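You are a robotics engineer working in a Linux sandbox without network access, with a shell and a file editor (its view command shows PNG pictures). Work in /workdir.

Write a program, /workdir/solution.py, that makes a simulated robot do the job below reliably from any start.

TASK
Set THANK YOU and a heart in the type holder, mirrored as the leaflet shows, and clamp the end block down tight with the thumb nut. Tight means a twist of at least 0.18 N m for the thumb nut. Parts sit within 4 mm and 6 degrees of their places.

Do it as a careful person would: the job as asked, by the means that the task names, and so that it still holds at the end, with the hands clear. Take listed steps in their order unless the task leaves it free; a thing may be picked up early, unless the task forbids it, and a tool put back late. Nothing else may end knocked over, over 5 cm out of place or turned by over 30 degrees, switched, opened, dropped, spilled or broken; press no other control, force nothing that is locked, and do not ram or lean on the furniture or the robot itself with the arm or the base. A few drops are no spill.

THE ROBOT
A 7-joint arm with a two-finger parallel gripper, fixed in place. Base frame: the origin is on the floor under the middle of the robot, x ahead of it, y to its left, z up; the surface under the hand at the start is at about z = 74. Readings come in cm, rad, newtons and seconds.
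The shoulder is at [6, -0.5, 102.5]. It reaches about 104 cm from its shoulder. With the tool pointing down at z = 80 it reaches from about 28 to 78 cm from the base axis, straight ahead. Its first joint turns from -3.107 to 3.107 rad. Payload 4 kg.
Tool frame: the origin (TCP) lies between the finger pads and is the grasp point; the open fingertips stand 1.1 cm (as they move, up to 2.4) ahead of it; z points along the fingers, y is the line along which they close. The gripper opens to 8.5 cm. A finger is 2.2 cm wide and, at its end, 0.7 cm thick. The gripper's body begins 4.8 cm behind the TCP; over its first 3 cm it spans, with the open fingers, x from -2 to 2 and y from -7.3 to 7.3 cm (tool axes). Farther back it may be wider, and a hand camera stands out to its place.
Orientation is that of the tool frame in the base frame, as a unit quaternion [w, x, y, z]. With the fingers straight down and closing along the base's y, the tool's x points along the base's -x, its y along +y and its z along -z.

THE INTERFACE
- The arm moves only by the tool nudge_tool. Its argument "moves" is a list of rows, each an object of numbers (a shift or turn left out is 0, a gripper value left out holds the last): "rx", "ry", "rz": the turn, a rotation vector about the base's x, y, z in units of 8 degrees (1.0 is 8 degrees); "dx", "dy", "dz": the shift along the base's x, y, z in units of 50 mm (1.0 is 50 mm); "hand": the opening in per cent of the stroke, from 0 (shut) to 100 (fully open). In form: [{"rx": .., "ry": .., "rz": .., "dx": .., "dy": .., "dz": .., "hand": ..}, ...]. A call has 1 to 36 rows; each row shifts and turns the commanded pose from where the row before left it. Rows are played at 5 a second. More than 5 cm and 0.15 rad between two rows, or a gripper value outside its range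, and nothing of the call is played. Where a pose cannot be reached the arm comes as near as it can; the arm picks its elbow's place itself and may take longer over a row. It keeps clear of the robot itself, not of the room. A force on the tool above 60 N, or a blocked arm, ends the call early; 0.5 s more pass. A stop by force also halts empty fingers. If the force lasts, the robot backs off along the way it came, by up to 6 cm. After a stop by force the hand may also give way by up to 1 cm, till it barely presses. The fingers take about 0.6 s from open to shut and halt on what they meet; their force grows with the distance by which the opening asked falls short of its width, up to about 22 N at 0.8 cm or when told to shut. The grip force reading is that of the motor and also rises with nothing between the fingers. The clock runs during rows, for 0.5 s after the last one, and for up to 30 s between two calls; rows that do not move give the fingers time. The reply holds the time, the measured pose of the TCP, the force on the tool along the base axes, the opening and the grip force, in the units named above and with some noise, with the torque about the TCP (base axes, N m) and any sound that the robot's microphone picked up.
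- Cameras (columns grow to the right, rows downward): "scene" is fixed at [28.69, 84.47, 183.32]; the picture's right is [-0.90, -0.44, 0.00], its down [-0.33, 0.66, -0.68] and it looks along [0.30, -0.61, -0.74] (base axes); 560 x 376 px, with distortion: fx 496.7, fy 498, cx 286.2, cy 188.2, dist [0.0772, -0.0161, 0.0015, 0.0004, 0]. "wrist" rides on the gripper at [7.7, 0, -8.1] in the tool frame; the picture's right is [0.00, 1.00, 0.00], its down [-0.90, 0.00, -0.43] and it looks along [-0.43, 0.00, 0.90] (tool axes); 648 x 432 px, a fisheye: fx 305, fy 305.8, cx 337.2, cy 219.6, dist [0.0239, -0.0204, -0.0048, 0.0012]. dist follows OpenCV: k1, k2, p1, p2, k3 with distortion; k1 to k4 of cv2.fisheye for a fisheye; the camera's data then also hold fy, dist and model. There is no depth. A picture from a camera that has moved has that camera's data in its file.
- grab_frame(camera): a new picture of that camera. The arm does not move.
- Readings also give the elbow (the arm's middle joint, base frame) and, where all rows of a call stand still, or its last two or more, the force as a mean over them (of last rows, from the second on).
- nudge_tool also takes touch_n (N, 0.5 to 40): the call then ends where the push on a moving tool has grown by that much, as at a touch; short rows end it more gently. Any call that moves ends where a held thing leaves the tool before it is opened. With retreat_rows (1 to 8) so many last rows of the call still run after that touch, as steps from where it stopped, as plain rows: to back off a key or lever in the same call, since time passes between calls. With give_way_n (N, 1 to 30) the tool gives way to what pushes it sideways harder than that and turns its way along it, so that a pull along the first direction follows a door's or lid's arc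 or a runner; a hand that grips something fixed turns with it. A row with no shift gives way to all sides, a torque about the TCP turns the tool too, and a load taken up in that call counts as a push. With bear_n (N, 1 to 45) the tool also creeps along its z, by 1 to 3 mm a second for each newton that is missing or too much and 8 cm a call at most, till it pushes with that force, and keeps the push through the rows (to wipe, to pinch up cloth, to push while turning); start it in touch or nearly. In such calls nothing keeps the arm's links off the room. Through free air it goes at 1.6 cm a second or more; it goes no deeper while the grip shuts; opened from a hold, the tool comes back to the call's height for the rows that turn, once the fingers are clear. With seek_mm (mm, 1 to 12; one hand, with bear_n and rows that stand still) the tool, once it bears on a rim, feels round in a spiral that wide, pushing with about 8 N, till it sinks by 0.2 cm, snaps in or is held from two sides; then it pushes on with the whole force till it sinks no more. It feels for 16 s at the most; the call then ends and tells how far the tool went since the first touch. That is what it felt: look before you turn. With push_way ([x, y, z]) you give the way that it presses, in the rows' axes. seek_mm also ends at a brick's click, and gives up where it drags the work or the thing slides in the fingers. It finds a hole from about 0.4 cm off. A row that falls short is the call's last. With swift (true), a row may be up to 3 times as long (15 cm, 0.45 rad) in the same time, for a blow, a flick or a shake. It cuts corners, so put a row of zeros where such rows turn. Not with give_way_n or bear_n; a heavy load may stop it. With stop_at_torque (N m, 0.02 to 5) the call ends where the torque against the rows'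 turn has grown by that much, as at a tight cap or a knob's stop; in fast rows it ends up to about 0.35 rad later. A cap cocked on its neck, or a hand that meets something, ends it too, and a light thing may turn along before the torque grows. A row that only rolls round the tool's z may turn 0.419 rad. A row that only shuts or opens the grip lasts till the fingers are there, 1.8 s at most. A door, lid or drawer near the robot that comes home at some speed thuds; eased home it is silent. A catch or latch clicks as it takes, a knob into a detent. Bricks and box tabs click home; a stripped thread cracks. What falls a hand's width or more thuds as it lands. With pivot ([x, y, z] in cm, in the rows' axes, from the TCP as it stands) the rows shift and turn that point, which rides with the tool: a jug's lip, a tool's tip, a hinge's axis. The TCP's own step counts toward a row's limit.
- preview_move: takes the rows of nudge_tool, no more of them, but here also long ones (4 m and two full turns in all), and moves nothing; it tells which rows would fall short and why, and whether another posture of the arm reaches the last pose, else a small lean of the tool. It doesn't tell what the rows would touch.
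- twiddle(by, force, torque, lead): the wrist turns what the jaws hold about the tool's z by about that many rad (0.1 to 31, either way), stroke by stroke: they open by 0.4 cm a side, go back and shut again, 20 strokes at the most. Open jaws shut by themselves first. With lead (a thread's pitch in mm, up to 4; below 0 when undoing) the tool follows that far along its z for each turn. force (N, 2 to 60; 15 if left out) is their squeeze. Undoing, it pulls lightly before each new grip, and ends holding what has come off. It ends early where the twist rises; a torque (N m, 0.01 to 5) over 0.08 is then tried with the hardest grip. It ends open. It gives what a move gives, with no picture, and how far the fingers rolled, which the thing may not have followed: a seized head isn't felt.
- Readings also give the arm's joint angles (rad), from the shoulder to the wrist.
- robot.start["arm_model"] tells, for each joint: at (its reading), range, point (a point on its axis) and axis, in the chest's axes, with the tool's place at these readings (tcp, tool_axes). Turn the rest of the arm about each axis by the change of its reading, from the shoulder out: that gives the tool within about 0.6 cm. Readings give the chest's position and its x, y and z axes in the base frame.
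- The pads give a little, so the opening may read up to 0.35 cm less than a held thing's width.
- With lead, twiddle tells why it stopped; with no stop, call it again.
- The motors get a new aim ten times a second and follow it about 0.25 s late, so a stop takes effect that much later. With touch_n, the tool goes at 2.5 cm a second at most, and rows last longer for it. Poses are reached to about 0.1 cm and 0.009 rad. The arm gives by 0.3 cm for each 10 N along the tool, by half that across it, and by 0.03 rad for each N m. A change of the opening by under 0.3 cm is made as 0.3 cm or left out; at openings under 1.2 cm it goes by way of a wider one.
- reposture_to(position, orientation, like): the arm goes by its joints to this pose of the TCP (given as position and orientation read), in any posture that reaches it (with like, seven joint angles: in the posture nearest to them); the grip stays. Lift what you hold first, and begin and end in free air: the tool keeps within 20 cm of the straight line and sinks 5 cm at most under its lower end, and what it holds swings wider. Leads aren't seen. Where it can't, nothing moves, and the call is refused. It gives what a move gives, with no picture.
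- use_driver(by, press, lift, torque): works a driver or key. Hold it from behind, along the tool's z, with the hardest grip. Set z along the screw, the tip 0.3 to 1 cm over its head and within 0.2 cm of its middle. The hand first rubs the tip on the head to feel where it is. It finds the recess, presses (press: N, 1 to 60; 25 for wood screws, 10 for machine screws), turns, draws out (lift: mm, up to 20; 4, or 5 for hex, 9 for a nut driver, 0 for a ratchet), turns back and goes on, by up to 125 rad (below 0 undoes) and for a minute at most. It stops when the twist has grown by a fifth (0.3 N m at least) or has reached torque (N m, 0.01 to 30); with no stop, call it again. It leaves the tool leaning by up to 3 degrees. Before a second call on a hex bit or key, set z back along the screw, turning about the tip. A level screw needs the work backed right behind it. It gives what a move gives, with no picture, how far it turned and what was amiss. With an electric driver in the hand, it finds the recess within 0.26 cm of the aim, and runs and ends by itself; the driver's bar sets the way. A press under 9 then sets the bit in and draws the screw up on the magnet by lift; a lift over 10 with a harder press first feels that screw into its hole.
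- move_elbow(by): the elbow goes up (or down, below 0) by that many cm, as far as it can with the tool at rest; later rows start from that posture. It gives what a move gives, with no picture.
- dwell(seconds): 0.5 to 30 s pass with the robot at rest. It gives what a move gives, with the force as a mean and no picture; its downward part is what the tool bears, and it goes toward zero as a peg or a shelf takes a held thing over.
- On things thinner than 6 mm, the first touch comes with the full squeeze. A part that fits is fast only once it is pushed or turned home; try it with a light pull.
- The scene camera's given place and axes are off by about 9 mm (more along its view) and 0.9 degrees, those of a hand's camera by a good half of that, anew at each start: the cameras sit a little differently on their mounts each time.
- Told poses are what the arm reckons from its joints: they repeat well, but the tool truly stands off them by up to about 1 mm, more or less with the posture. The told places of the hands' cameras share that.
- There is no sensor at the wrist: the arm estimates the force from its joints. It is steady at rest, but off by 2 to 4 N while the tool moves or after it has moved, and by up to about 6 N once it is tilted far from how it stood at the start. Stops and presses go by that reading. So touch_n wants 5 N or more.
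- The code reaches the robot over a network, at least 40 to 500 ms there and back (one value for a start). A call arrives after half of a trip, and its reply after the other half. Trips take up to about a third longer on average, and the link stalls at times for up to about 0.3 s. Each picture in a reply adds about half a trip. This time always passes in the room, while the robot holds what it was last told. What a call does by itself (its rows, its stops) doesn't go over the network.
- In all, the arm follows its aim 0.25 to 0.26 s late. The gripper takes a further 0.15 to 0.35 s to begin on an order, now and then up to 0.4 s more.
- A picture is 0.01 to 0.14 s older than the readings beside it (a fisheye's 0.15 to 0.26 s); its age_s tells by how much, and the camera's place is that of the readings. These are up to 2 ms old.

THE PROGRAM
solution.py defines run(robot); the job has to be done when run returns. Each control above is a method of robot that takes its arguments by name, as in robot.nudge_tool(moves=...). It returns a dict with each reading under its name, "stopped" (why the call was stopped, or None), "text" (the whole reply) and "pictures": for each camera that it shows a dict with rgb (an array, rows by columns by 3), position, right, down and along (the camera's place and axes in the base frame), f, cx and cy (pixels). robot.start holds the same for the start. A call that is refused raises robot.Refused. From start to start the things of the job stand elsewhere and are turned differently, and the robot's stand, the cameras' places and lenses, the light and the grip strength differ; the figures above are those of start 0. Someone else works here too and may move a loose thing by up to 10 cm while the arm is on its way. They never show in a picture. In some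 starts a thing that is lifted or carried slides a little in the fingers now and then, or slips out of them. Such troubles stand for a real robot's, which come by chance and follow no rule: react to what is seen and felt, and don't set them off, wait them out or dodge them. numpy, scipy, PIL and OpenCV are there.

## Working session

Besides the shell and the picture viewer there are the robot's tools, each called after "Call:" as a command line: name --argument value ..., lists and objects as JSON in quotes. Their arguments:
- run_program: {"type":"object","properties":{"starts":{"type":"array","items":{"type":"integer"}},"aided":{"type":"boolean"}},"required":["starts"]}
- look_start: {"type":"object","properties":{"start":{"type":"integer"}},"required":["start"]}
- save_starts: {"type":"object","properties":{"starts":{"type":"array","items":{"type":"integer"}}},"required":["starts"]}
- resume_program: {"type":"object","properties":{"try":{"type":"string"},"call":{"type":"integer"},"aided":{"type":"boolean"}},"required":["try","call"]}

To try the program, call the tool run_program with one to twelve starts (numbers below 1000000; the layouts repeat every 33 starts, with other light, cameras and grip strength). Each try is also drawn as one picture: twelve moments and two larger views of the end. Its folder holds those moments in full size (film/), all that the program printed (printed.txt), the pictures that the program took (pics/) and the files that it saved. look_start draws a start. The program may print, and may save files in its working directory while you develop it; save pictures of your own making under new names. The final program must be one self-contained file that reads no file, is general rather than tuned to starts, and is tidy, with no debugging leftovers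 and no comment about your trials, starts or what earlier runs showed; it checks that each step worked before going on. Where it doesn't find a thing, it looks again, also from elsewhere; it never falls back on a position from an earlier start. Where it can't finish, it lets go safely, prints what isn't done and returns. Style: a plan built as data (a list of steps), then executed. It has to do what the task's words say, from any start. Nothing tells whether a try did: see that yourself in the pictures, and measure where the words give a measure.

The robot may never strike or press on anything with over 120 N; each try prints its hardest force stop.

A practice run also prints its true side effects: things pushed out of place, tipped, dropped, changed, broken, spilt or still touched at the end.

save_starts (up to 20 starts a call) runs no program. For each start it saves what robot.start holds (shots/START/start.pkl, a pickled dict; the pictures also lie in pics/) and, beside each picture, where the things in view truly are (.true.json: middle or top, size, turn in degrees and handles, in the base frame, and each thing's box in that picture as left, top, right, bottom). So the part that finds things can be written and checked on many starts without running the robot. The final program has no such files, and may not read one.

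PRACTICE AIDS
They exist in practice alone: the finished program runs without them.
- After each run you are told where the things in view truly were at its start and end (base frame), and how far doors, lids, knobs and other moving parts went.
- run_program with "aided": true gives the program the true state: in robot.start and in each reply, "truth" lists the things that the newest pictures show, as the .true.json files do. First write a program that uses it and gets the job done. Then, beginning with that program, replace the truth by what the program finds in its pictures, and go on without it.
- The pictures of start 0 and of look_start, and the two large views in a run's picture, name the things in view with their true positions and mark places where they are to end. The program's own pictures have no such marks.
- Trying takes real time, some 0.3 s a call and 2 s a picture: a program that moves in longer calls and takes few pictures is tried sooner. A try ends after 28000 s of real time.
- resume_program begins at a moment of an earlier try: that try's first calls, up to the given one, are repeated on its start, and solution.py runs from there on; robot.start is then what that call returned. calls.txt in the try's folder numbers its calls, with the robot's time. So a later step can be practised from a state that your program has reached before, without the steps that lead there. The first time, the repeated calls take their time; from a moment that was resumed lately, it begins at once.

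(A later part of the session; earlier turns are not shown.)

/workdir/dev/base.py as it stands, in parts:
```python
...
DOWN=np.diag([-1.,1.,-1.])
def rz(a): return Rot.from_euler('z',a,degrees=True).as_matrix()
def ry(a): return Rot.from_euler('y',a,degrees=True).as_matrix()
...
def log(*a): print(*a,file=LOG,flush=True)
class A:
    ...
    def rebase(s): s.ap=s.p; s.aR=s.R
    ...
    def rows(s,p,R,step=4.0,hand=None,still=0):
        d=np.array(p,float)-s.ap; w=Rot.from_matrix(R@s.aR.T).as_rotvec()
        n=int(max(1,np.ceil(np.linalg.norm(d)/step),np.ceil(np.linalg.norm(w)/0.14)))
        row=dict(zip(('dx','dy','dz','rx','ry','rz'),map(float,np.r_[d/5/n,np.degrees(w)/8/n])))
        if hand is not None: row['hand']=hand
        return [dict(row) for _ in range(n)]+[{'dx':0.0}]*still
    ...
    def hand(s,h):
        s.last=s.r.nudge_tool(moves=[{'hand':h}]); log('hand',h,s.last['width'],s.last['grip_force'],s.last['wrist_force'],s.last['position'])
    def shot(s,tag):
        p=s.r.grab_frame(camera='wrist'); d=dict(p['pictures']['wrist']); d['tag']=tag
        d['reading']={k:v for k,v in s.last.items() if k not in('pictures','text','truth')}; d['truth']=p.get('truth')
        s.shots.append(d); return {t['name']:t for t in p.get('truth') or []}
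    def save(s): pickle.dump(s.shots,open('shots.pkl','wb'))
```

```bash
cd /workdir; cat dev/base.py; echo ------; cat /tmp/main.py; echo ------; cat runs/009_start3/log.txt | cut -c1-220 | head -60
```

```text
import numpy as np, cv2, pickle
from scipy.spatial.transform import Rotation as Rot
DOWN=np.diag([-1.,1.,-1.])
def rz(a): return Rot.from_euler('z',a,degrees=True).as_matrix()
def ry(a): return Rot.from_euler('y',a,degrees=True).as_matrix()
def rx(a): return Rot.from_euler('x',a,degrees=True).as_matrix()
def qm(q): return Rot.from_quat([q[1],q[2],q[3],q[0]]).as_matrix()
LOG=open('log.txt','w')
def log(*a): print(*a,file=LOG,flush=True)
class A:
    def __init__(s,robot):
        s.r=robot; s.last=robot.start; s.rebase(); s.shots=[]
    def rebase(s): s.ap=s.p; s.aR=s.R
    @property
    def p(s): return np.array(s.last['position'],float)
    @property
    def R(s): return qm(s.last['orientation'])
    def rows(s,p,R,step=4.0,hand=None,still=0):
        d=np.array(p,float)-s.ap; w=Rot.from_matrix(R@s.aR.T).as_rotvec()
        n=int(max(1,np.ceil(np.linalg.norm(d)/step),np.ceil(np.linalg.norm(w)/0.14)))
        row=dict(zip(('dx','dy','dz','rx','ry','rz'),map(float,np.r_[d/5/n,np.degrees(w)/8/n])))
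        if hand is not None: row['hand']=hand
        return [dict(row) for _ in range(n)]+[{'dx':0.0}]*still
    def go(s,p,R=None,step=4.0,hand=None,still=0,tag='',**k):
        R=s.aR if R is None else R
        s.last=s.r.nudge_tool(moves=s.rows(p,R,step,hand,still),**k); s.ap=np.array(p,float); s.aR=R
        log(tag,np.round(p,2),'err',(s.p-p).round(2),np.round(np.degrees(Rot.from_matrix(s.R@R.T).as_rotvec()),1),'F',s.last['wrist_force'],'w',s.last['width'],s.last['grip_force'],(s.last['stopped'] or '')[:70],'t',s.last['time'],[l for l in s.last['text'].split('\n') if 'sound' in l or 'heard' in l])
        if s.last['stopped']: s.rebase()
        return s.last
    def hand(s,h):
        s.last=s.r.nudge_tool(moves=[{'hand':h}]); log('hand',h,s.last['width'],s.last['grip_force'],s.last['wrist_force'],s.last['position'])
    def shot(s,tag):
        p=s.r.grab_frame(camera='wrist'); d=dict(p['pictures']['wrist']); d['tag']=tag
        d['reading']={k:v for k,v in s.last.items() if k not in('pictures','text','truth')}; d['truth']=p.get('truth')
        s.shots.append(d); return {t['name']:t for t in p.get('truth') or []}
    def save(s): pickle.dump(s.shots,open('shots.pkl','wb'))
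------
def O(yaw,t): return rz(yaw)@ry(t)@DOWN
def tcp(tip,R): return np.array(tip,float)-2.4*R[:,2]
def run(robot):
    a=A(robot)
    R=O(-90,0); q=Rot.from_matrix(R).as_quat()
    a.last=robot.reposture_to(position=[55,10,98],orientation=[q[3],q[0],q[1],q[2]],like=[0.1,0.6,0,1.3,0,1.3,1.57]); a.rebase()
    T={t['name']:t for t in robot.start['truth']}
    a.go([58,28,96],R,still=2,hand=45); T.update(a.shot('over')); H=np.array(T['type holder']['centre']); H[2]=0
    S=H+[0,9.15,0]; far=S[0]>70
    az=np.degrees(np.arctan2(S[1],S[0]-6))
    t=T['end block']; yaw=(t['yaw']+180)%180-180; tl=33 if far else 0
    lift=1.1*np.sin(np.radians(tl))+0.85
    off=np.array([-0.2 if far else 0,0,0])
    g=np.array(t['centre'])+rz(yaw)@off; g[2]=74+lift; R=O(yaw,tl)
    a.go(tcp(g+[0,0,4],R),R,hand=45); a.go(tcp(g,R),step=1); a.hand(0); a.go(tcp(g+[0,0,6],R),step=1.5); a.shot('lifted end')
    R=O(-90,tl); s=S+rz(-90)@off+[0,0,78+lift]
    a.go(tcp(s+[0,0,2],R),R); a.go(tcp(s+[0,0,0.4],R),still=2); a.shot('hover end'); log(a.last['joint angles'])
    a.go(tcp(s+[0,0,-2.8],R),step=0.2,touch_n=6,tag='down')
    a.hand(45); a.go(a.ap+[0,0,5],step=1.5); log('PLACED',a.shot('placed end').get('end block'))
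    t=T['thumb nut']; g=np.array(t['centre']); tl=25 if far else 0; lift=1.1*np.sin(np.radians(tl))+0.7; g[2]=74+lift
    yaw=np.degrees(np.arctan2(g[1],g[0]-6))-180; R=O(yaw,tl)
    a.go(tcp([60,30,86],O(yaw,tl)),R)
    a.go(tcp(g+[0,0,6],R),R,hand=45); a.go(tcp(g,R),step=1); a.hand(0); a.go(tcp(g+[0,0,6],R),step=1.5); a.shot('lifted nut'); log(a.last['joint angles'])
    R=O(az-180,tl); s=S+[0,0,78+lift]
    a.go(tcp(s+[0,0,2],R),R); a.go(tcp(s+[0,0,0.4],R),still=2); a.shot('hover nut')
    a.go(tcp(s+[0,0,-1.2],R),step=0.1,touch_n=6,tag='down'); log(a.shot('touch nut').get('thumb nut'))
    a.hand(42)
    tl=20 if far else 0; half=45 if far else 90; top=79.0
    def pose(y,top): R=O(az-180+y,tl); return tcp(S+[0,0,top-0.72+1.1*np.sin(np.radians(tl))]+rz(az-180+y)@[-0.3*far,0,0],R),R
    def arc(y0,y1,z0,z1,deg,**k):
        n=int(np.ceil(abs(y1-y0)/deg)); rows=[]
        for f in np.arange(1,n+1)/n:
            p,R=pose(y0+f*(y1-y0),z0+f*(z1-z0)); rows+=a.rows(p,R); a.ap,a.aR=p,R
        a.last=robot.nudge_tool(moves=rows,**k)
        tr={t['name']:t for t in a.last.get('truth') or []}.get('thumb nut',{})
        yy=(np.degrees(np.arctan2(-a.R[0,1],a.R[1,1]))-az+360)%360-180
        log('arc',y0,y1,'at',round(yy,1),'tq',a.last['wrist_torque'],'F',a.last['wrist_force'],a.last['width'],(a.last['stopped'] or '')[:60],tr.get('foot_top_z'),tr.get('yaw'),'t',a.last['time'],a.last['joint angles'][3:])
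        if a.last['stopped']: a.rebase()
        return yy
    a.go(*pose(0,top+1)); a.go(*pose(0,top)); y=0
    for k in range(30):
        arc(y,half,top,top,7.5); a.hand(0)
        y=arc(half,-half,top,top-half/1800,6,stop_at_torque=0.12); top-=(half-y)/3600
        if a.last['stopped']: break
        a.hand(42)
    a.shot('seated'); a.hand(42); arc(y,half,top,top,7.5); a.hand(0); y=half
    for k in range(16):
        y=arc(y,y-3,top,top,1)
    a.hand(42); a.shot('end')
    a.save()
------
 [58 28 96] err [ 0.01  0.14 -0.01] [-0.2 -0.3  0.2] F [-0.4, -1.0, -0.5] w 3.88 0.1  t 5.3 []
 [61.73 36.41 81.46] err [ 0.03  0.02 -0.02] [-0.3 -0.1 -0.1] F [0.6, -0.1, 3.2] w 3.88 0.0  t 7.6 []
 [61.73 36.41 77.46] err [0.04 0.06 0.01] [ 0.  -0.3 -0. ] F [0.8, 0.6, 4.0] w 3.88 0.1  t 9.2 []
hand 0 2.4 38.7 [0.0, -0.5, 3.4] [61.75, 36.47, 77.4]
 [61.73 36.41 83.46] err [ 0.04  0.05 -0.02] [-0.1 -0.4 -0.1] F [3.1, -0.6, 0.3] w 2.4 38.6  t 12.3 []
 [73.   40.24 83.46] err [ 0.01  0.04 -0.04] [-0.1 -0.1 -0. ] F [0.7, 0.3, 1.2] w 2.4 38.8  t 14.4 []
 [73.   40.24 81.86] err [-0.02  0.06 -0.06] [ 0.  -0.1 -0.2] F [-0.4, 0.8, 1.5] w 2.4 38.7  t 15.8 []
[0.297, 1.283, -0.182, 0.517, -0.398, 1.173, 1.363]
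down [73.   40.24 78.66] err [ 0.05 -0.    0.01] [-0.1 -0.1 -0. ] F [2.6, -1.8, 5.7] w 2.4 39.0  t 21.1 []
hand 45 3.84 0.0 [1.5, -0.3, 1.2] [73.02, 40.3, 78.6]
 [73.   40.24 83.66] err [ 0.06  0.03 -0.  ] [-0.1 -0.1 -0. ] F [-0.9, 0.2, 2.2] w 3.84 0.1  t 24.8 []
PLACED {'name': 'end block', 'centre': [73.0, 41.3, 76.0], 'size': [3.4, 2.4, 1.6], 'yaw': -90.0, 'tilt': 0, 'foot_top_z': [75.2, 76.8]}
 [59.08 29.57 88.18] err [-0.06  0.05 -0.02] [-0.1 -0.2  0. ] F [2.6, 0.7, 1.7] w 3.84 0.0  t 27.9 []
 [79.48 34.27 83.34] err [ 0.04 -0.02 -0.16] [-0.4  0.1  0. ] F [0.2, 0.0, 2.3] w 3.84 0.0  t 29.9 []
 [79.48 34.27 77.34] err [ 0.01  0.02 -0.13] [-0.3 -0.2  0. ] F [-0.5, -0.5, 2.5] w 3.84 0.1  t 31.9 []
hand 0 2.68 38.9 [-1.0, -0.2, 2.4] [79.54, 34.24, 77.25]
 [79.48 34.27 83.34] err [ 0.01 -0.   -0.05] [-0.2 -0.2 -0.1] F [1.0, 1.1, 0.9] w 2.68 39.2  t 35.1 []
[0.574, 1.14, 0.44, 0.761, -0.503, 0.873, 0.216]
 [72.14 40.82 83.34] err [ 0.01  0.01 -0.06] [-0.1 -0.1 -0.1] F [-0.4, 0.8, 1.3] w 2.68 38.6  t 37.0 []
 [72.14 40.82 81.74] err [ 0.01  0.01 -0.09] [-0.  -0.2 -0.2] F [0.3, -1.4, 0.4] w 2.68 39.0  t 38.4 []
down [72.14 40.82 80.14] err [-0.02  0.01  0.49] [-0.1 -0.1 -0.1] F [-0.3, 0.8, 2.1] w 2.68 38.3 stopped in row 16: the force on the tool changed by as much as was ask t 42.7 []
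{'name': 'thumb nut', 'centre': [73.0, 41.4, 78.2], 'size': [2.7, 2.6, 1.6], 'yaw': -103.0, 'tilt': 0, 'foot_top_z': [77.4, 79.0]}
hand 42 3.52 0.0 [-0.4, 0.4, 1.8] [72.11, 40.83, 80.62]
 [72.56 41.08 81.91] err [ 0.01 -0.04  0.1 ] [-0. -0.  0.] F [-0.4, -0.2, 2.2] w 3.52 0.0  t 46.0 []
 [72.56 41.08 80.91] err [-0.01 -0.08 -0.02] [-0.   0.  -0.1] F [0.5, -1.6, 3.6] w 3.52 0.0  t 47.7 []
arc 0 45 at 45.1 tq [0.05, 0.18, -0.1] F [1.4, 0.0, 1.9] 3.52  [77.4, 79.0] -103.0 t 49.8 [0.459, -0.346, 1.21, 0.99]
hand 0 2.56 39.3 [0.6, 0.0, 3.6] [72.85, 40.87, 80.96]
arc 45 -45 at -45.1 tq [0.01, 0.19, -0.08] F [-0.1, 1.3, 2.1] 2.56  [77.4, 79.0] 168.0 t 55.0 [0.478, -0.375, 1.208, -0.796]
hand 42 3.56 0.0 [0.2, 0.6, 2.0] [72.51, 41.45, 80.95]
arc -45.06768271021883 45 at 45.2 tq [-0.39, 0.16, -0.2] F [0.8, 1.4, 2.8] 3.56  [77.4, 79.0] 168.0 t 59.7 [0.463, -0.321, 1.203, 0.986]
hand 0 2.68 38.4 [-2.0, 1.1, 3.9] [72.83, 40.81, 80.93]
arc 45 -45 at 12.3 tq [-0.06, -0.04, -0.13] F [-1.1, 0.4, 1.3] 2.68 stopped in row 7: the torque grew by the amount asked; the c [77.4, 79.0] 135.0 t 63.2 [0.778, -0.368, 0.92, 0.415]
hand 42 3.56 0.0 [0.0, 0.3, 1.2] [72.54, 40.95, 80.91]
arc 12.312284396706247 45 at 45.1 tq [0.03, 0.31, -0.1] F [1.9, -0.6, 2.7] 3.56  [77.4, 79.0] 135.0 t 66.7 [0.463, -0.335, 1.204, 0.988]
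hand 0 2.68 38.7 [1.2, -0.9, 2.1] [72.83, 40.77, 80.86]
arc 45 42 at 42.1 tq [0.14, 0.15, 0.0] F [-1.3, -2.2, 2.9] 2.68  [77.4, 79.0] 132.0 t 69.4 [0.504, -0.337, 1.169, 0.939]
arc 42.082234152901094 39.082234152901094 at 39.3 tq [0.37, 0.25, -0.02] F [-1.0, -3.6, 1.8] 2.68  [77.4, 79.0] 129.0 t 70.8 [0.539, -0.337, 1.14, 0.897]
arc 39.347543826716134 36.347543826716134 at 36.4 tq [-0.01, 0.28, -0.01] F [-0.8, -1.2, 1.6] 2.68  [77.4, 79.0] 126.0 t 72.1 [0.585, -0.339, 1.101, 0.848]
arc 36.40031206950931 33.40031206950931 at 33.5 tq [-0.52, 0.16, -0.06] F [-2.4, 1.2, 2.2] 2.68  [77.4, 79.0] 123.0 t 73.5 [0.614, -0.34, 1.073, 0.798]
arc 33.47982375172367 30.47982375172367 at 30.6 tq [-0.51, 0.27, -0.14] F [-0.1, 2.1, 1.8] 2.68  [77.4, 79.0] 120.0 t 74.9 [0.654, -0.342, 1.037, 0.75]
arc 30.610513125239265 27.610513125239265 at 27.9 tq [-0.52, 0.24, -0.14] F [1.7, 3.3, 2.5] 2.68  [77.4, 79.0] 118.0 t 76.2 [0.679, -0.344, 1.014, 0.703]
arc 27.86271956851502 24.86271956851502 at 25.1 tq [-0.15, 0.19, -0.31] F [0.9, 1.9, 1.1] 2.68  [77.4, 79.0] 115.0 t 77.6 [0.703, -0.344, 0.991, 0.653]
arc 25.116745045841583 22.116745045841583 at 22.5 tq [-0.24, 0.23, -0.07] F [1.0, 1.1, 1.6] 2.68  [77.4, 79.0] 112.0 t 79.0 [0.724, -0.346, 0.972, 0.606]
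arc 22.46991910246021 19.46991910246021 at 19.8 tq [-0.26, 0.24, -0.08] F [1.3, 0.6, 3.1] 2.68  [77.4, 79.0] 110.0 t 80.3 [0.742, -0.347, 0.955, 0.555]
arc 19.75639537100048 16.75639537100048 at 17.1 tq [-0.22, 0.23, -0.19] F [-0.1, 1.0, 3.3] 2.68  [77.4, 79.0] 107.0 t 81.7 [0.757, -0.347, 0.939, 0.501]
arc 17.050511990237794 14.050511990237794 at 14.1 tq [-0.3, 0.51, -0.05] F [2.7, 1.5, 3.4] 2.68  [77.4, 79.0] 104.0 t 83.1 [0.771, -0.347, 0.925, 0.447]
arc 14.149396233602772 11.149396233602772 at 11.5 tq [-0.02, 0.61, -0.01] F [2.8, 0.3, 2.7] 2.68  [77.4, 79.0] 101.0 t 84.5 [0.782, -0.349, 0.915, 0.394]
arc 11.482968997564768 8.482968997564768 at 8.8 tq [-0.31, 0.35, -0.24] F [2.0, 1.3, 1.8] 2.68  [77.3, 79.0] 98.0 t 85.8 [0.792, -0.349, 0.904, 0.339]
arc 8.760257877871084 5.760257877871084 at 5.9 tq [-0.21, 0.39, -0.08] F [2.2, 1.6, 2.3] 2.68  [77.3, 78.9] 96.0 t 87.2 [0.799, -0.349, 0.899, 0.283]
arc 5.9235498599172445 2.9235498599172445 at 3.2 tq [-0.18, 0.52, -0.16] F [3.0, 1.2, 3.7] 2.68  [77.3, 78.9] 93.0 t 88.5 [0.803, -0.349, 0.894, 0.229]
arc 3.235592419578353 0.23559241957835297 at 0.4 tq [-0.16, 0.08, -0.04] F [0.0, 0.6, 2.6] 2.68  [77.3, 78.9] 90.0 t 89.9 [0.806, -0.349, 0.892, 0.169]
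hand 42 3.56 0.1 [0.0, 0.3, 2.4] [72.49, 41.02, 80.86]
```

```bash
cd /workdir; cat dev/vis.py; echo -----; cat dev/cal1.py; echo ----; ls runs dev; cat runs/009_start5/log.txt | cut -c1-220 | head -40
```

```text
import numpy as np, cv2, pickle
from scipy.spatial.transform import Rotation as Rot
from scipy.optimize import least_squares
from scipy import ndimage
def rz(a): return Rot.from_euler('z',a,degrees=True).as_matrix()
def qm(q): return Rot.from_quat([q[1],q[2],q[3],q[0]]).as_matrix()
class View:
    def __init__(s,p,fix=np.zeros(6)):
        s.p=p; s.rgb=p['rgb']; s.f=np.array([p['f'],p.get('fy',p['f'])]); s.c=np.array([p['cx'],p['cy']]); s.k=np.array(p['dist']); s.fish=p['model']=='fisheye'
        u,_,v=np.linalg.svd(np.array([p['right'],p['down'],p['along']]).T); s.R0=u@v; s.C0=np.array(p['position'],float); s.set(fix)
    def set(s,fix):
        s.R=s.R0@Rot.from_rotvec(fix[3:6]).as_matrix(); s.C=s.C0+s.R0@fix[:3]; return s
    def proj(s,P):
        q=(np.asarray(P,float)-s.C)@s.R; r=np.hypot(q[...,0],q[...,1])+1e-12; t=np.arctan2(r,q[...,2]); t2=t*t
        d=t*(1+t2*(s.k[0]+t2*(s.k[1]+t2*(s.k[2]+t2*s.k[3]))))
        return q[...,:2]*(d/r)[...,None]*s.f+s.c
    def ray(s,uv):
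        m=(np.asarray(uv,float)-s.c)/s.f; d=np.hypot(m[...,0],m[...,1])+1e-12; t=d.copy()
        for _ in range(8):
            t2=t*t; t=d/(1+t2*(s.k[0]+t2*(s.k[1]+t2*(s.k[2]+t2*s.k[3]))))
        return np.concatenate([m*(np.sin(t)/d)[...,None],np.cos(t)[...,None]],-1)@s.R.T
    def hit(s,uv,z):
        r=s.ray(uv); return s.C+r*((z-s.C[2])/r[...,2])[...,None]
    def sample(s,img,P):
        uv=s.proj(P).astype(np.float32); return cv2.remap(img,uv[...,0],uv[...,1],cv2.INTER_LINEAR,borderValue=0)
    def top(s,img,c,yaw,hx,hy,res):
        g=np.stack(np.meshgrid(np.arange(-hx,hx+1e-6,res),np.arange(hy,-hy-1e-6,-res)),-1)
        P=np.concatenate([g,np.zeros(g.shape[:2]+(1,))],-1)@rz(yaw).T+c
        return s.sample(img,P),P
-----
import sys,json; sys.path.insert(0,'dev')
from vis import *
def calib(run,st,verbose=True):
    L=pickle.load(open(f'runs/{run}_start{st}/shots.pkl','rb'))
    T={t['name']:t for t in json.load(open(f'shots/{st}/pics/000_wrist.true.json'))['things']}
    names=[n for n in T if n.startswith('letter') or n.startswith('heart')]
    V=[View(p) for p in L if p['tag']=='case']; fix=np.zeros(6); X=np.array([T[n]['centre'] for n in names],float); X[:,2]=76.8
    for it in range(3):
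        obs=[]
        for i,v in enumerate(V):
            v.set(fix); g=v.rgb[...,1].astype(np.float32)
            for j,n in enumerate(names):
                uv=v.proj(X[j])
                if not(25<uv[0]<620 and 30<uv[1]<235) or v.ray(uv)[2]>-0.7: continue
                im,P=v.top(g,X[j],T[n]['yaw'],1.5,1.5,0.02); hi=np.percentile(im,97); lo=np.percentile(im,30)
                lab,k=ndimage.label(im>(hi+lo)/2); 
                if k==0: continue
                m=lab==1+np.argmax(ndimage.sum(lab>0,lab,range(1,k+1)))
                if m[0].any() or m[-1].any() or m[:,0].any() or m[:,-1].any(): continue
                obs.append((i,j,v.proj(P[m].mean(0))))
        def res(x):
            for v in V: v.set(x[:6])
            P=np.c_[x[7:].reshape(-1,2),np.full(len(X),x[6])]
            return np.concatenate([V[i].proj(P[j])-uv for i,j,uv in obs])
        r=least_squares(res,np.r_[fix,X[0,2],X[:,:2].ravel()],loss='soft_l1',f_scale=0.5); fix=r.x[:6]; X=np.c_[r.x[7:].reshape(-1,2),np.full(len(X),r.x[6])]
    e=r.fun.reshape(-1,2)
    if verbose:
        print('fix',fix[:3].round(3),np.degrees(fix[3:]).round(2),'z',r.x[6].round(3),'rms',np.sqrt((e**2).mean()).round(2),len(obs))
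        for i in range(len(V)): k=[n for n,o in enumerate(obs) if o[0]==i]; print(i,len(k),e[k].mean(0).round(2),e[k].std(0).round(2))
        d=X[:,:2]-np.array([T[n]['centre'][:2] for n in names]); d=d@rz(T[names[0]]['yaw'])[:2,:2]
        print({n[:8]:d[j].round(2).tolist() for j,n in enumerate(names)})
    return fix,X,L
if __name__=='__main__':
    out={}
    for st in (0,6): out[st]=calib('005',st)[0]
    pickle.dump(out,open('dev/fix.pkl','wb'))
----
dev:
base.py
cal1.py
fix.pkl
holders.pkl
mont.py
vis.py

runs:
003_start7
004_start7
005_start0
005_start6
006_start5
007_start5
008_start10
008_start12
008_start15
008_start16
008_start23
008_start26
008_start27
008_start29
008_start4
008_start6
009_start3
009_start5
 [58 28 96] err [-0.03  0.04  0.  ] [-0.1 -0.1  0.1] F [1.2, -0.2, -1.6] w 3.87 0.0  t 5.7 []
 [50.6  17.   81.25] err [-0.05  0.    0.02] [-0.  -0.3  0.2] F [-0.2, 0.1, -1.1] w 3.87 0.1  t 7.8 []
 [50.6  17.   77.25] err [-0.04  0.    0.  ] [-0.1 -0.2 -0.1] F [1.2, -0.4, -1.0] w 3.87 0.1  t 9.4 []
hand 0 0.0 32.3 [1.1, -0.6, -1.0] [50.57, 17.01, 77.29]
 [50.6  17.   83.25] err [ 0.01 -0.05 -0.02] [-0.1 -0.2 -0.1] F [0.8, 0.1, -1.9] w 0.0 32.1  t 12.5 []
 [63.   26.35 83.25] err [ 0.06  0.01 -0.03] [-0.1 -0.1 -0.1] F [0.6, 1.6, -0.2] w 0.0 32.3  t 14.5 []
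 [63.   26.35 81.65] err [ 0.01  0.01 -0.01] [ 0.  -0.3 -0. ] F [1.4, 0.2, -1.0] w 0.0 32.6  t 15.8 []
[0.483, 0.962, 0.117, 1.072, -0.105, 1.11, 1.201]
down [63.   26.35 78.45] err [-0.04 -0.01  1.94] [ 0.  -0.2 -0. ] F [0.4, 1.3, -0.7] w 0.0 32.0 stopped in row 11: the force on the tool changed by as much as was ask t 19.1 []
hand 45 3.8 0.1 [1.1, 1.5, -1.8] [62.96, 26.33, 80.39]
 [62.96 26.34 85.39] err [0.03 0.04 0.  ] [ 0.  -0.2  0. ] F [0.9, 1.0, -3.1] w 3.8 0.2  t 22.2 []
PLACED {'name': 'end block', 'centre': [42.2, 16.6, 74.8], 'size': [3.4, 2.4, 1.6], 'yaw': -61.0, 'tilt': 0, 'foot_top_z': [74.0, 75.6]}
 [60.  30.  88.4] err [ 0.06  0.02 -0.05] [-0.2  0.2 -0.1] F [0.6, -0.3, -0.7] w 3.8 0.1  t 24.7 []
 [51.  32.9 83.1] err [ 0.06  0.02 -0.02] [-0.1 -0.   0.2] F [1.2, -0.3, -0.9] w 3.8 0.1  t 26.2 []
 [51.  32.9 77.1] err [ 0.07 -0.01 -0.  ] [-0.1  0.1  0.2] F [-0.3, 1.3, -1.2] w 3.8 0.0  t 28.2 []
hand 0 2.68 39.8 [-0.3, 1.3, -0.8] [51.07, 32.9, 77.1]
 [51.  32.9 83.1] err [0.12 0.   0.02] [-0.1  0.1  0.2] F [-0.3, 0.7, -1.4] w 2.68 39.8  t 31.2 []
[0.796, 0.805, 0.305, 1.389, -0.258, 0.99, 0.197]
 [63.   26.35 83.1 ] err [ 0.09 -0.03 -0.09] [-0.   0.1  0. ] F [-0.2, 0.2, -1.5] w 2.68 39.7  t 33.2 []
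 [63.   26.35 81.5 ] err [ 0.08 -0.01  0.01] [-0.1 -0.   0.1] F [1.2, 1.2, -0.5] w 2.68 39.6  t 34.7 []
down [63.   26.35 79.9 ] err [0.05 0.02 0.6 ] [0.  0.  0.1] F [1.1, 1.7, -2.0] w 2.68 39.7 stopped in row 17: the force on the tool changed by as much as was ask t 39.4 []
{'name': 'thumb nut', 'centre': [63.0, 26.4, 78.2], 'size': [2.7, 2.6, 1.6], 'yaw': 85.0, 'tilt': 0, 'foot_top_z': [77.4, 79.0]}
hand 42 3.56 0.1 [1.3, 1.8, -2.4] [63.05, 26.37, 80.5]
 [63.   26.35 81.68] err [-0.02  0.   -0.07] [-0.   0.1  0. ] F [1.5, 1.5, -1.9] w 3.56 0.1  t 42.1 []
 [63.   26.35 80.68] err [ 0.01 -0.02 -0.03] [0.  0.  0.1] F [1.4, 1.1, -1.1] w 3.56 0.1  t 43.0 []
arc 0 90 at 89.9 tq [-0.19, 0.1, 0.11] F [1.5, 0.7, -2.3] 3.56  [77.4, 79.0] 85.0 t 46.4 [1.077, 0.023, 1.087, 1.56]
hand 0 2.64 40.5 [1.5, 0.8, -2.1] [63.04, 26.33, 80.64]
arc 90 -90 at -89.9 tq [-0.06, -0.06, 0.08] F [-0.1, 1.3, -0.7] 2.64  [77.3, 78.9] -96.0 t 55.7 [1.077, -0.607, 1.208, -1.225]
hand 42 3.6 0.0 [0.3, 0.9, 0.0] [63.01, 26.3, 80.66]
arc -89.9019467532654 90 at 89.9 tq [-0.1, -0.21, 0.02] F [-0.8, 1.2, -0.5] 3.6  [77.3, 78.9] -96.0 t 63.5 [1.079, 0.014, 1.084, 1.562]
hand 0 2.64 39.9 [-0.9, 1.0, -0.1] [63.03, 26.32, 80.62]
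arc 90 -90 at 7.6 tq [-0.05, -0.06, 0.08] F [0.2, 0.1, -0.7] 2.6 stopped in row 15: the torque grew by the amount asked; the  [77.3, 78.9] -179.0 t 70.1 [1.077, -0.267, 1.115, 0.29]
hand 42 3.6 0.1 [0.1, 0.3, -0.8] [63.0, 26.35, 80.6]
arc 7.600457582881575 90 at 90.5 tq [0.03, -0.21, 0.02] F [-0.3, 0.1, -1.6] 3.6  [77.3, 78.9] -179.0 t 74.8 [1.073, 0.049, 1.091, 1.552]
hand 0 2.64 40.2 [1.1, 0.5, -2.0] [63.03, 26.35, 80.63]
arc 90 87 at 87.1 tq [-0.11, -0.1, 0.16] F [0.3, 0.9, -2.3] 2.64  [77.3, 78.9] 178.0 t 77.6 [1.072, 0.037, 1.091, 1.501]
arc 87.1108142890348 84.1108142890348 at 84.5 tq [0.0, 0.12, 0.0] F [1.4, 0.0, -1.1] 2.64  [77.3, 78.9] 175.0 t 78.9 [1.072, 0.028, 1.093, 1.459]
arc 84.4739791613926 81.4739791613926 at 81.8 tq [0.03, 0.12, 0.1] F [1.0, 0.1, -2.3] 2.64  [77.3, 78.9] 173.0 t 80.3 [1.072, 0.019, 1.093, 1.419]
arc 81.77079711271705 78.77079711271705 at 79.2 tq [-0.03, 0.0, 0.03] F [0.9, 0.4, -2.4] 2.64  [77.3, 78.9] 170.0 t 81.7 [1.072, 0.009, 1.093, 1.379]
arc 79.15854491005871 76.15854491005871 at 76.6 tq [-0.04, -0.08, 0.06] F [0.1, 0.3, -1.6] 2.64  [77.3, 78.9] 167.0 t 83.0 [1.072, 0.0, 1.093, 1.339]
```

```bash
cd /workdir; cut -c1-150 runs/009_start3/calls.txt | sed -n 1,40p; ls runs/009_start3; cat runs/009_start3/printed.txt | tail -20 | cut -c1-300
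```

```text
1 3.1 s reposture_to
2 5.3 s nudge_tool
3 5.5 s grab_frame
4 7.6 s nudge_tool
5 9.2 s nudge_tool
6 10.7 s nudge_tool
7 12.3 s nudge_tool
8 12.6 s grab_frame
9 14.4 s nudge_tool
10 15.8 s nudge_tool
11 16.0 s grab_frame
12 21.1 s nudge_tool
13 23.2 s nudge_tool
14 24.8 s nudge_tool
15 25.0 s grab_frame
16 27.9 s nudge_tool
17 29.9 s nudge_tool
18 31.9 s nudge_tool
19 33.4 s nudge_tool
20 35.1 s nudge_tool
21 35.4 s grab_frame
22 37.0 s nudge_tool
23 38.4 s nudge_tool
24 38.6 s grab_frame
25 42.7 s nudge_tool
26 43.0 s grab_frame
27 44.2 s nudge_tool
28 46.0 s nudge_tool
29 47.7 s nudge_tool
30 49.8 s nudge_tool
31 51.2 s nudge_tool
32 55.0 s nudge_tool
33 56.3 s nudge_tool
34 59.7 s nudge_tool
35 61.0 s nudge_tool
36 63.2 s nudge_tool
37 63.5 s grab_frame
38 65.0 s nudge_tool
39 66.7 s nudge_tool
40 68.1 s nudge_tool
calls.txt
film
film.png
log.txt
pics
printed.txt
shots.pkl
solution.py
```

```bash
cd /workdir; cat > /tmp/main.py <<'EOF'
def O(yaw,t): return rz(yaw)@ry(t)@DOWN
def tcp(tip,R): return np.array(tip,float)-2.4*R[:,2]
def run(robot):
    a=A(robot)
    T={t['name']:t for t in robot.start['truth']}
    T.update(a.shot('x'))
    S=np.array([73,41.35,0.]) if a.p[0]>70 else np.array([63,26.35,0.]); far=S[0]>70
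    az=np.degrees(np.arctan2(S[1],S[0]-6))
    tl=20 if far else 0; half=45 if far else 90; top=79.0
    def pose(y,top): R=O(az-180+y,tl); return tcp(S+[0,0,top-0.72+1.1*np.sin(np.radians(tl))]+rz(az-180+y)@[-0.3*far,0,0],R),R
    st={}
    def arc(y0,y1,z0,z1,deg,still=0,**k):
        n=int(np.ceil(abs(y1-y0)/deg)); rows=[]
        for f in np.arange(1,n+1)/n:
            p,R=pose(y0+f*(y1-y0),z0+f*(z1-z0)); rows+=a.rows(p,R); a.ap,a.aR=p,R
        a.last=robot.nudge_tool(moves=rows+[{'dx':0.0}]*still,**k)
        tr={t['name']:t for t in a.last.get('truth') or []}.get('thumb nut',{}); st.update(tr)
        yy=(np.degrees(np.arctan2(-a.R[0,1],a.R[1,1]))-az+360)%360-180
        log('arc',round(y0),round(y1),'at',round(yy,1),'tq',a.last['wrist_torque'],'F',a.last['wrist_force'],a.last['width'],(a.last['stopped'] or '')[:40],tr.get('foot_top_z'),tr.get('yaw'),'t',a.last['time'],[l[:80] for l in a.last['text'].split('\n') if 'sound' in l or 'heard' in l or 'crack' in l])
        if a.last['stopped']: a.rebase()
        return yy
    a.ap,a.aR=pose(0,top) ; y=0
    turned=0
    while turned<5.4*360:
        arc(y,half,top,top,7.5); a.hand(0)
        y=arc(half,-half,top,top-half/1800,7.5); top-=(half-y)/3600; turned+=half-y
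        a.hand(42)
    log('turned',turned)
    for s in range(5 if far else 3):
        arc(y,half,top,top,7.5); a.hand(0); y=half
        while y>-half:
            arc(y,y-9,top,top,3,still=4); y-=9
            if st['foot_top_z'][0]>76.85: top-=9/3600
        log(a.last['text'])
        a.hand(42)
    a.shot('end')
    a.save()
EOF
cat dev/base.py /tmp/main.py > solution.py
```

```text
(no output)
```

Call:
resume_program --try "009_start3" --call 29 --aided true

```text
start 3: the program ran to its end; ended at 394 s after 159 calls; force stops 0; side effects: none; picture: runs/010_start3/film.png
truly, at the start (base frame, cm): letter t block middle [73.6, -6.1, 75.7], turned -94.0 degrees; letter h block middle [65.0, -0.9, 75.7], turned -94.0 degrees; letter a block middle [70.1, 8.0, 75.7], turned -94.0 degrees; letter n block middle [65.6, 8.3, 75.7], turned -94.0 degrees; letter k block middle [74.3, 3.1, 75.7], turned -94.0 degrees; blank space block middle [69.2, -5.8, 75.4], turned -94.0 degrees; letter y block middle [65.3, 3.7, 75.7], turned -94.0 degrees; letter o block middle [74.6, 7.7, 75.7], turned -94.0 degrees; letter u block middle [69.5, -1.2, 75.7], turned -94.0 degrees; heart type block middle [73.3, -10.7, 75.7], turned -94.0 degrees; end block middle [61.9, 37.5, 74.8], turned -99.0 degrees; thumb nut middle [80.4, 34.7, 74.8], turned -108.0 degrees
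truly, at the end (base frame, cm): letter t block middle [73.6, -6.1, 75.7], turned -94.0 degrees; letter h block middle [65.0, -0.9, 75.7], turned -94.0 degrees; letter a block middle [70.1, 8.0, 75.7], turned -94.0 degrees; letter n block middle [65.6, 8.3, 75.7], turned -94.0 degrees; letter k block middle [74.3, 3.1, 75.7], turned -94.0 degrees; blank space block middle [69.2, -5.8, 75.4], turned -94.0 degrees; letter y block middle [65.3, 3.7, 75.7], turned -94.0 degrees; letter o block middle [74.6, 7.7, 75.7], turned -94.0 degrees; letter u block middle [69.5, -1.2, 75.7], turned -94.0 degrees; heart type block middle [73.3, -10.7, 75.7], turned -94.0 degrees; end block middle [73.1, 41.4, 76.0], turned -90.0 degrees; thumb nut middle [73.1, 41.5, 77.6], turned -143.0 degrees; type holder middle [73.0, 32.3, 76.0], turned -90.0 degrees; leaflet middle [96.0, 38.6, 87.3], turned -92.0 degrees; letter v block middle [69.8, 3.4, 75.7], turned -94.0 degrees; type case middle [69.5, -1.2, 74.4], turned -94.0 degrees
```

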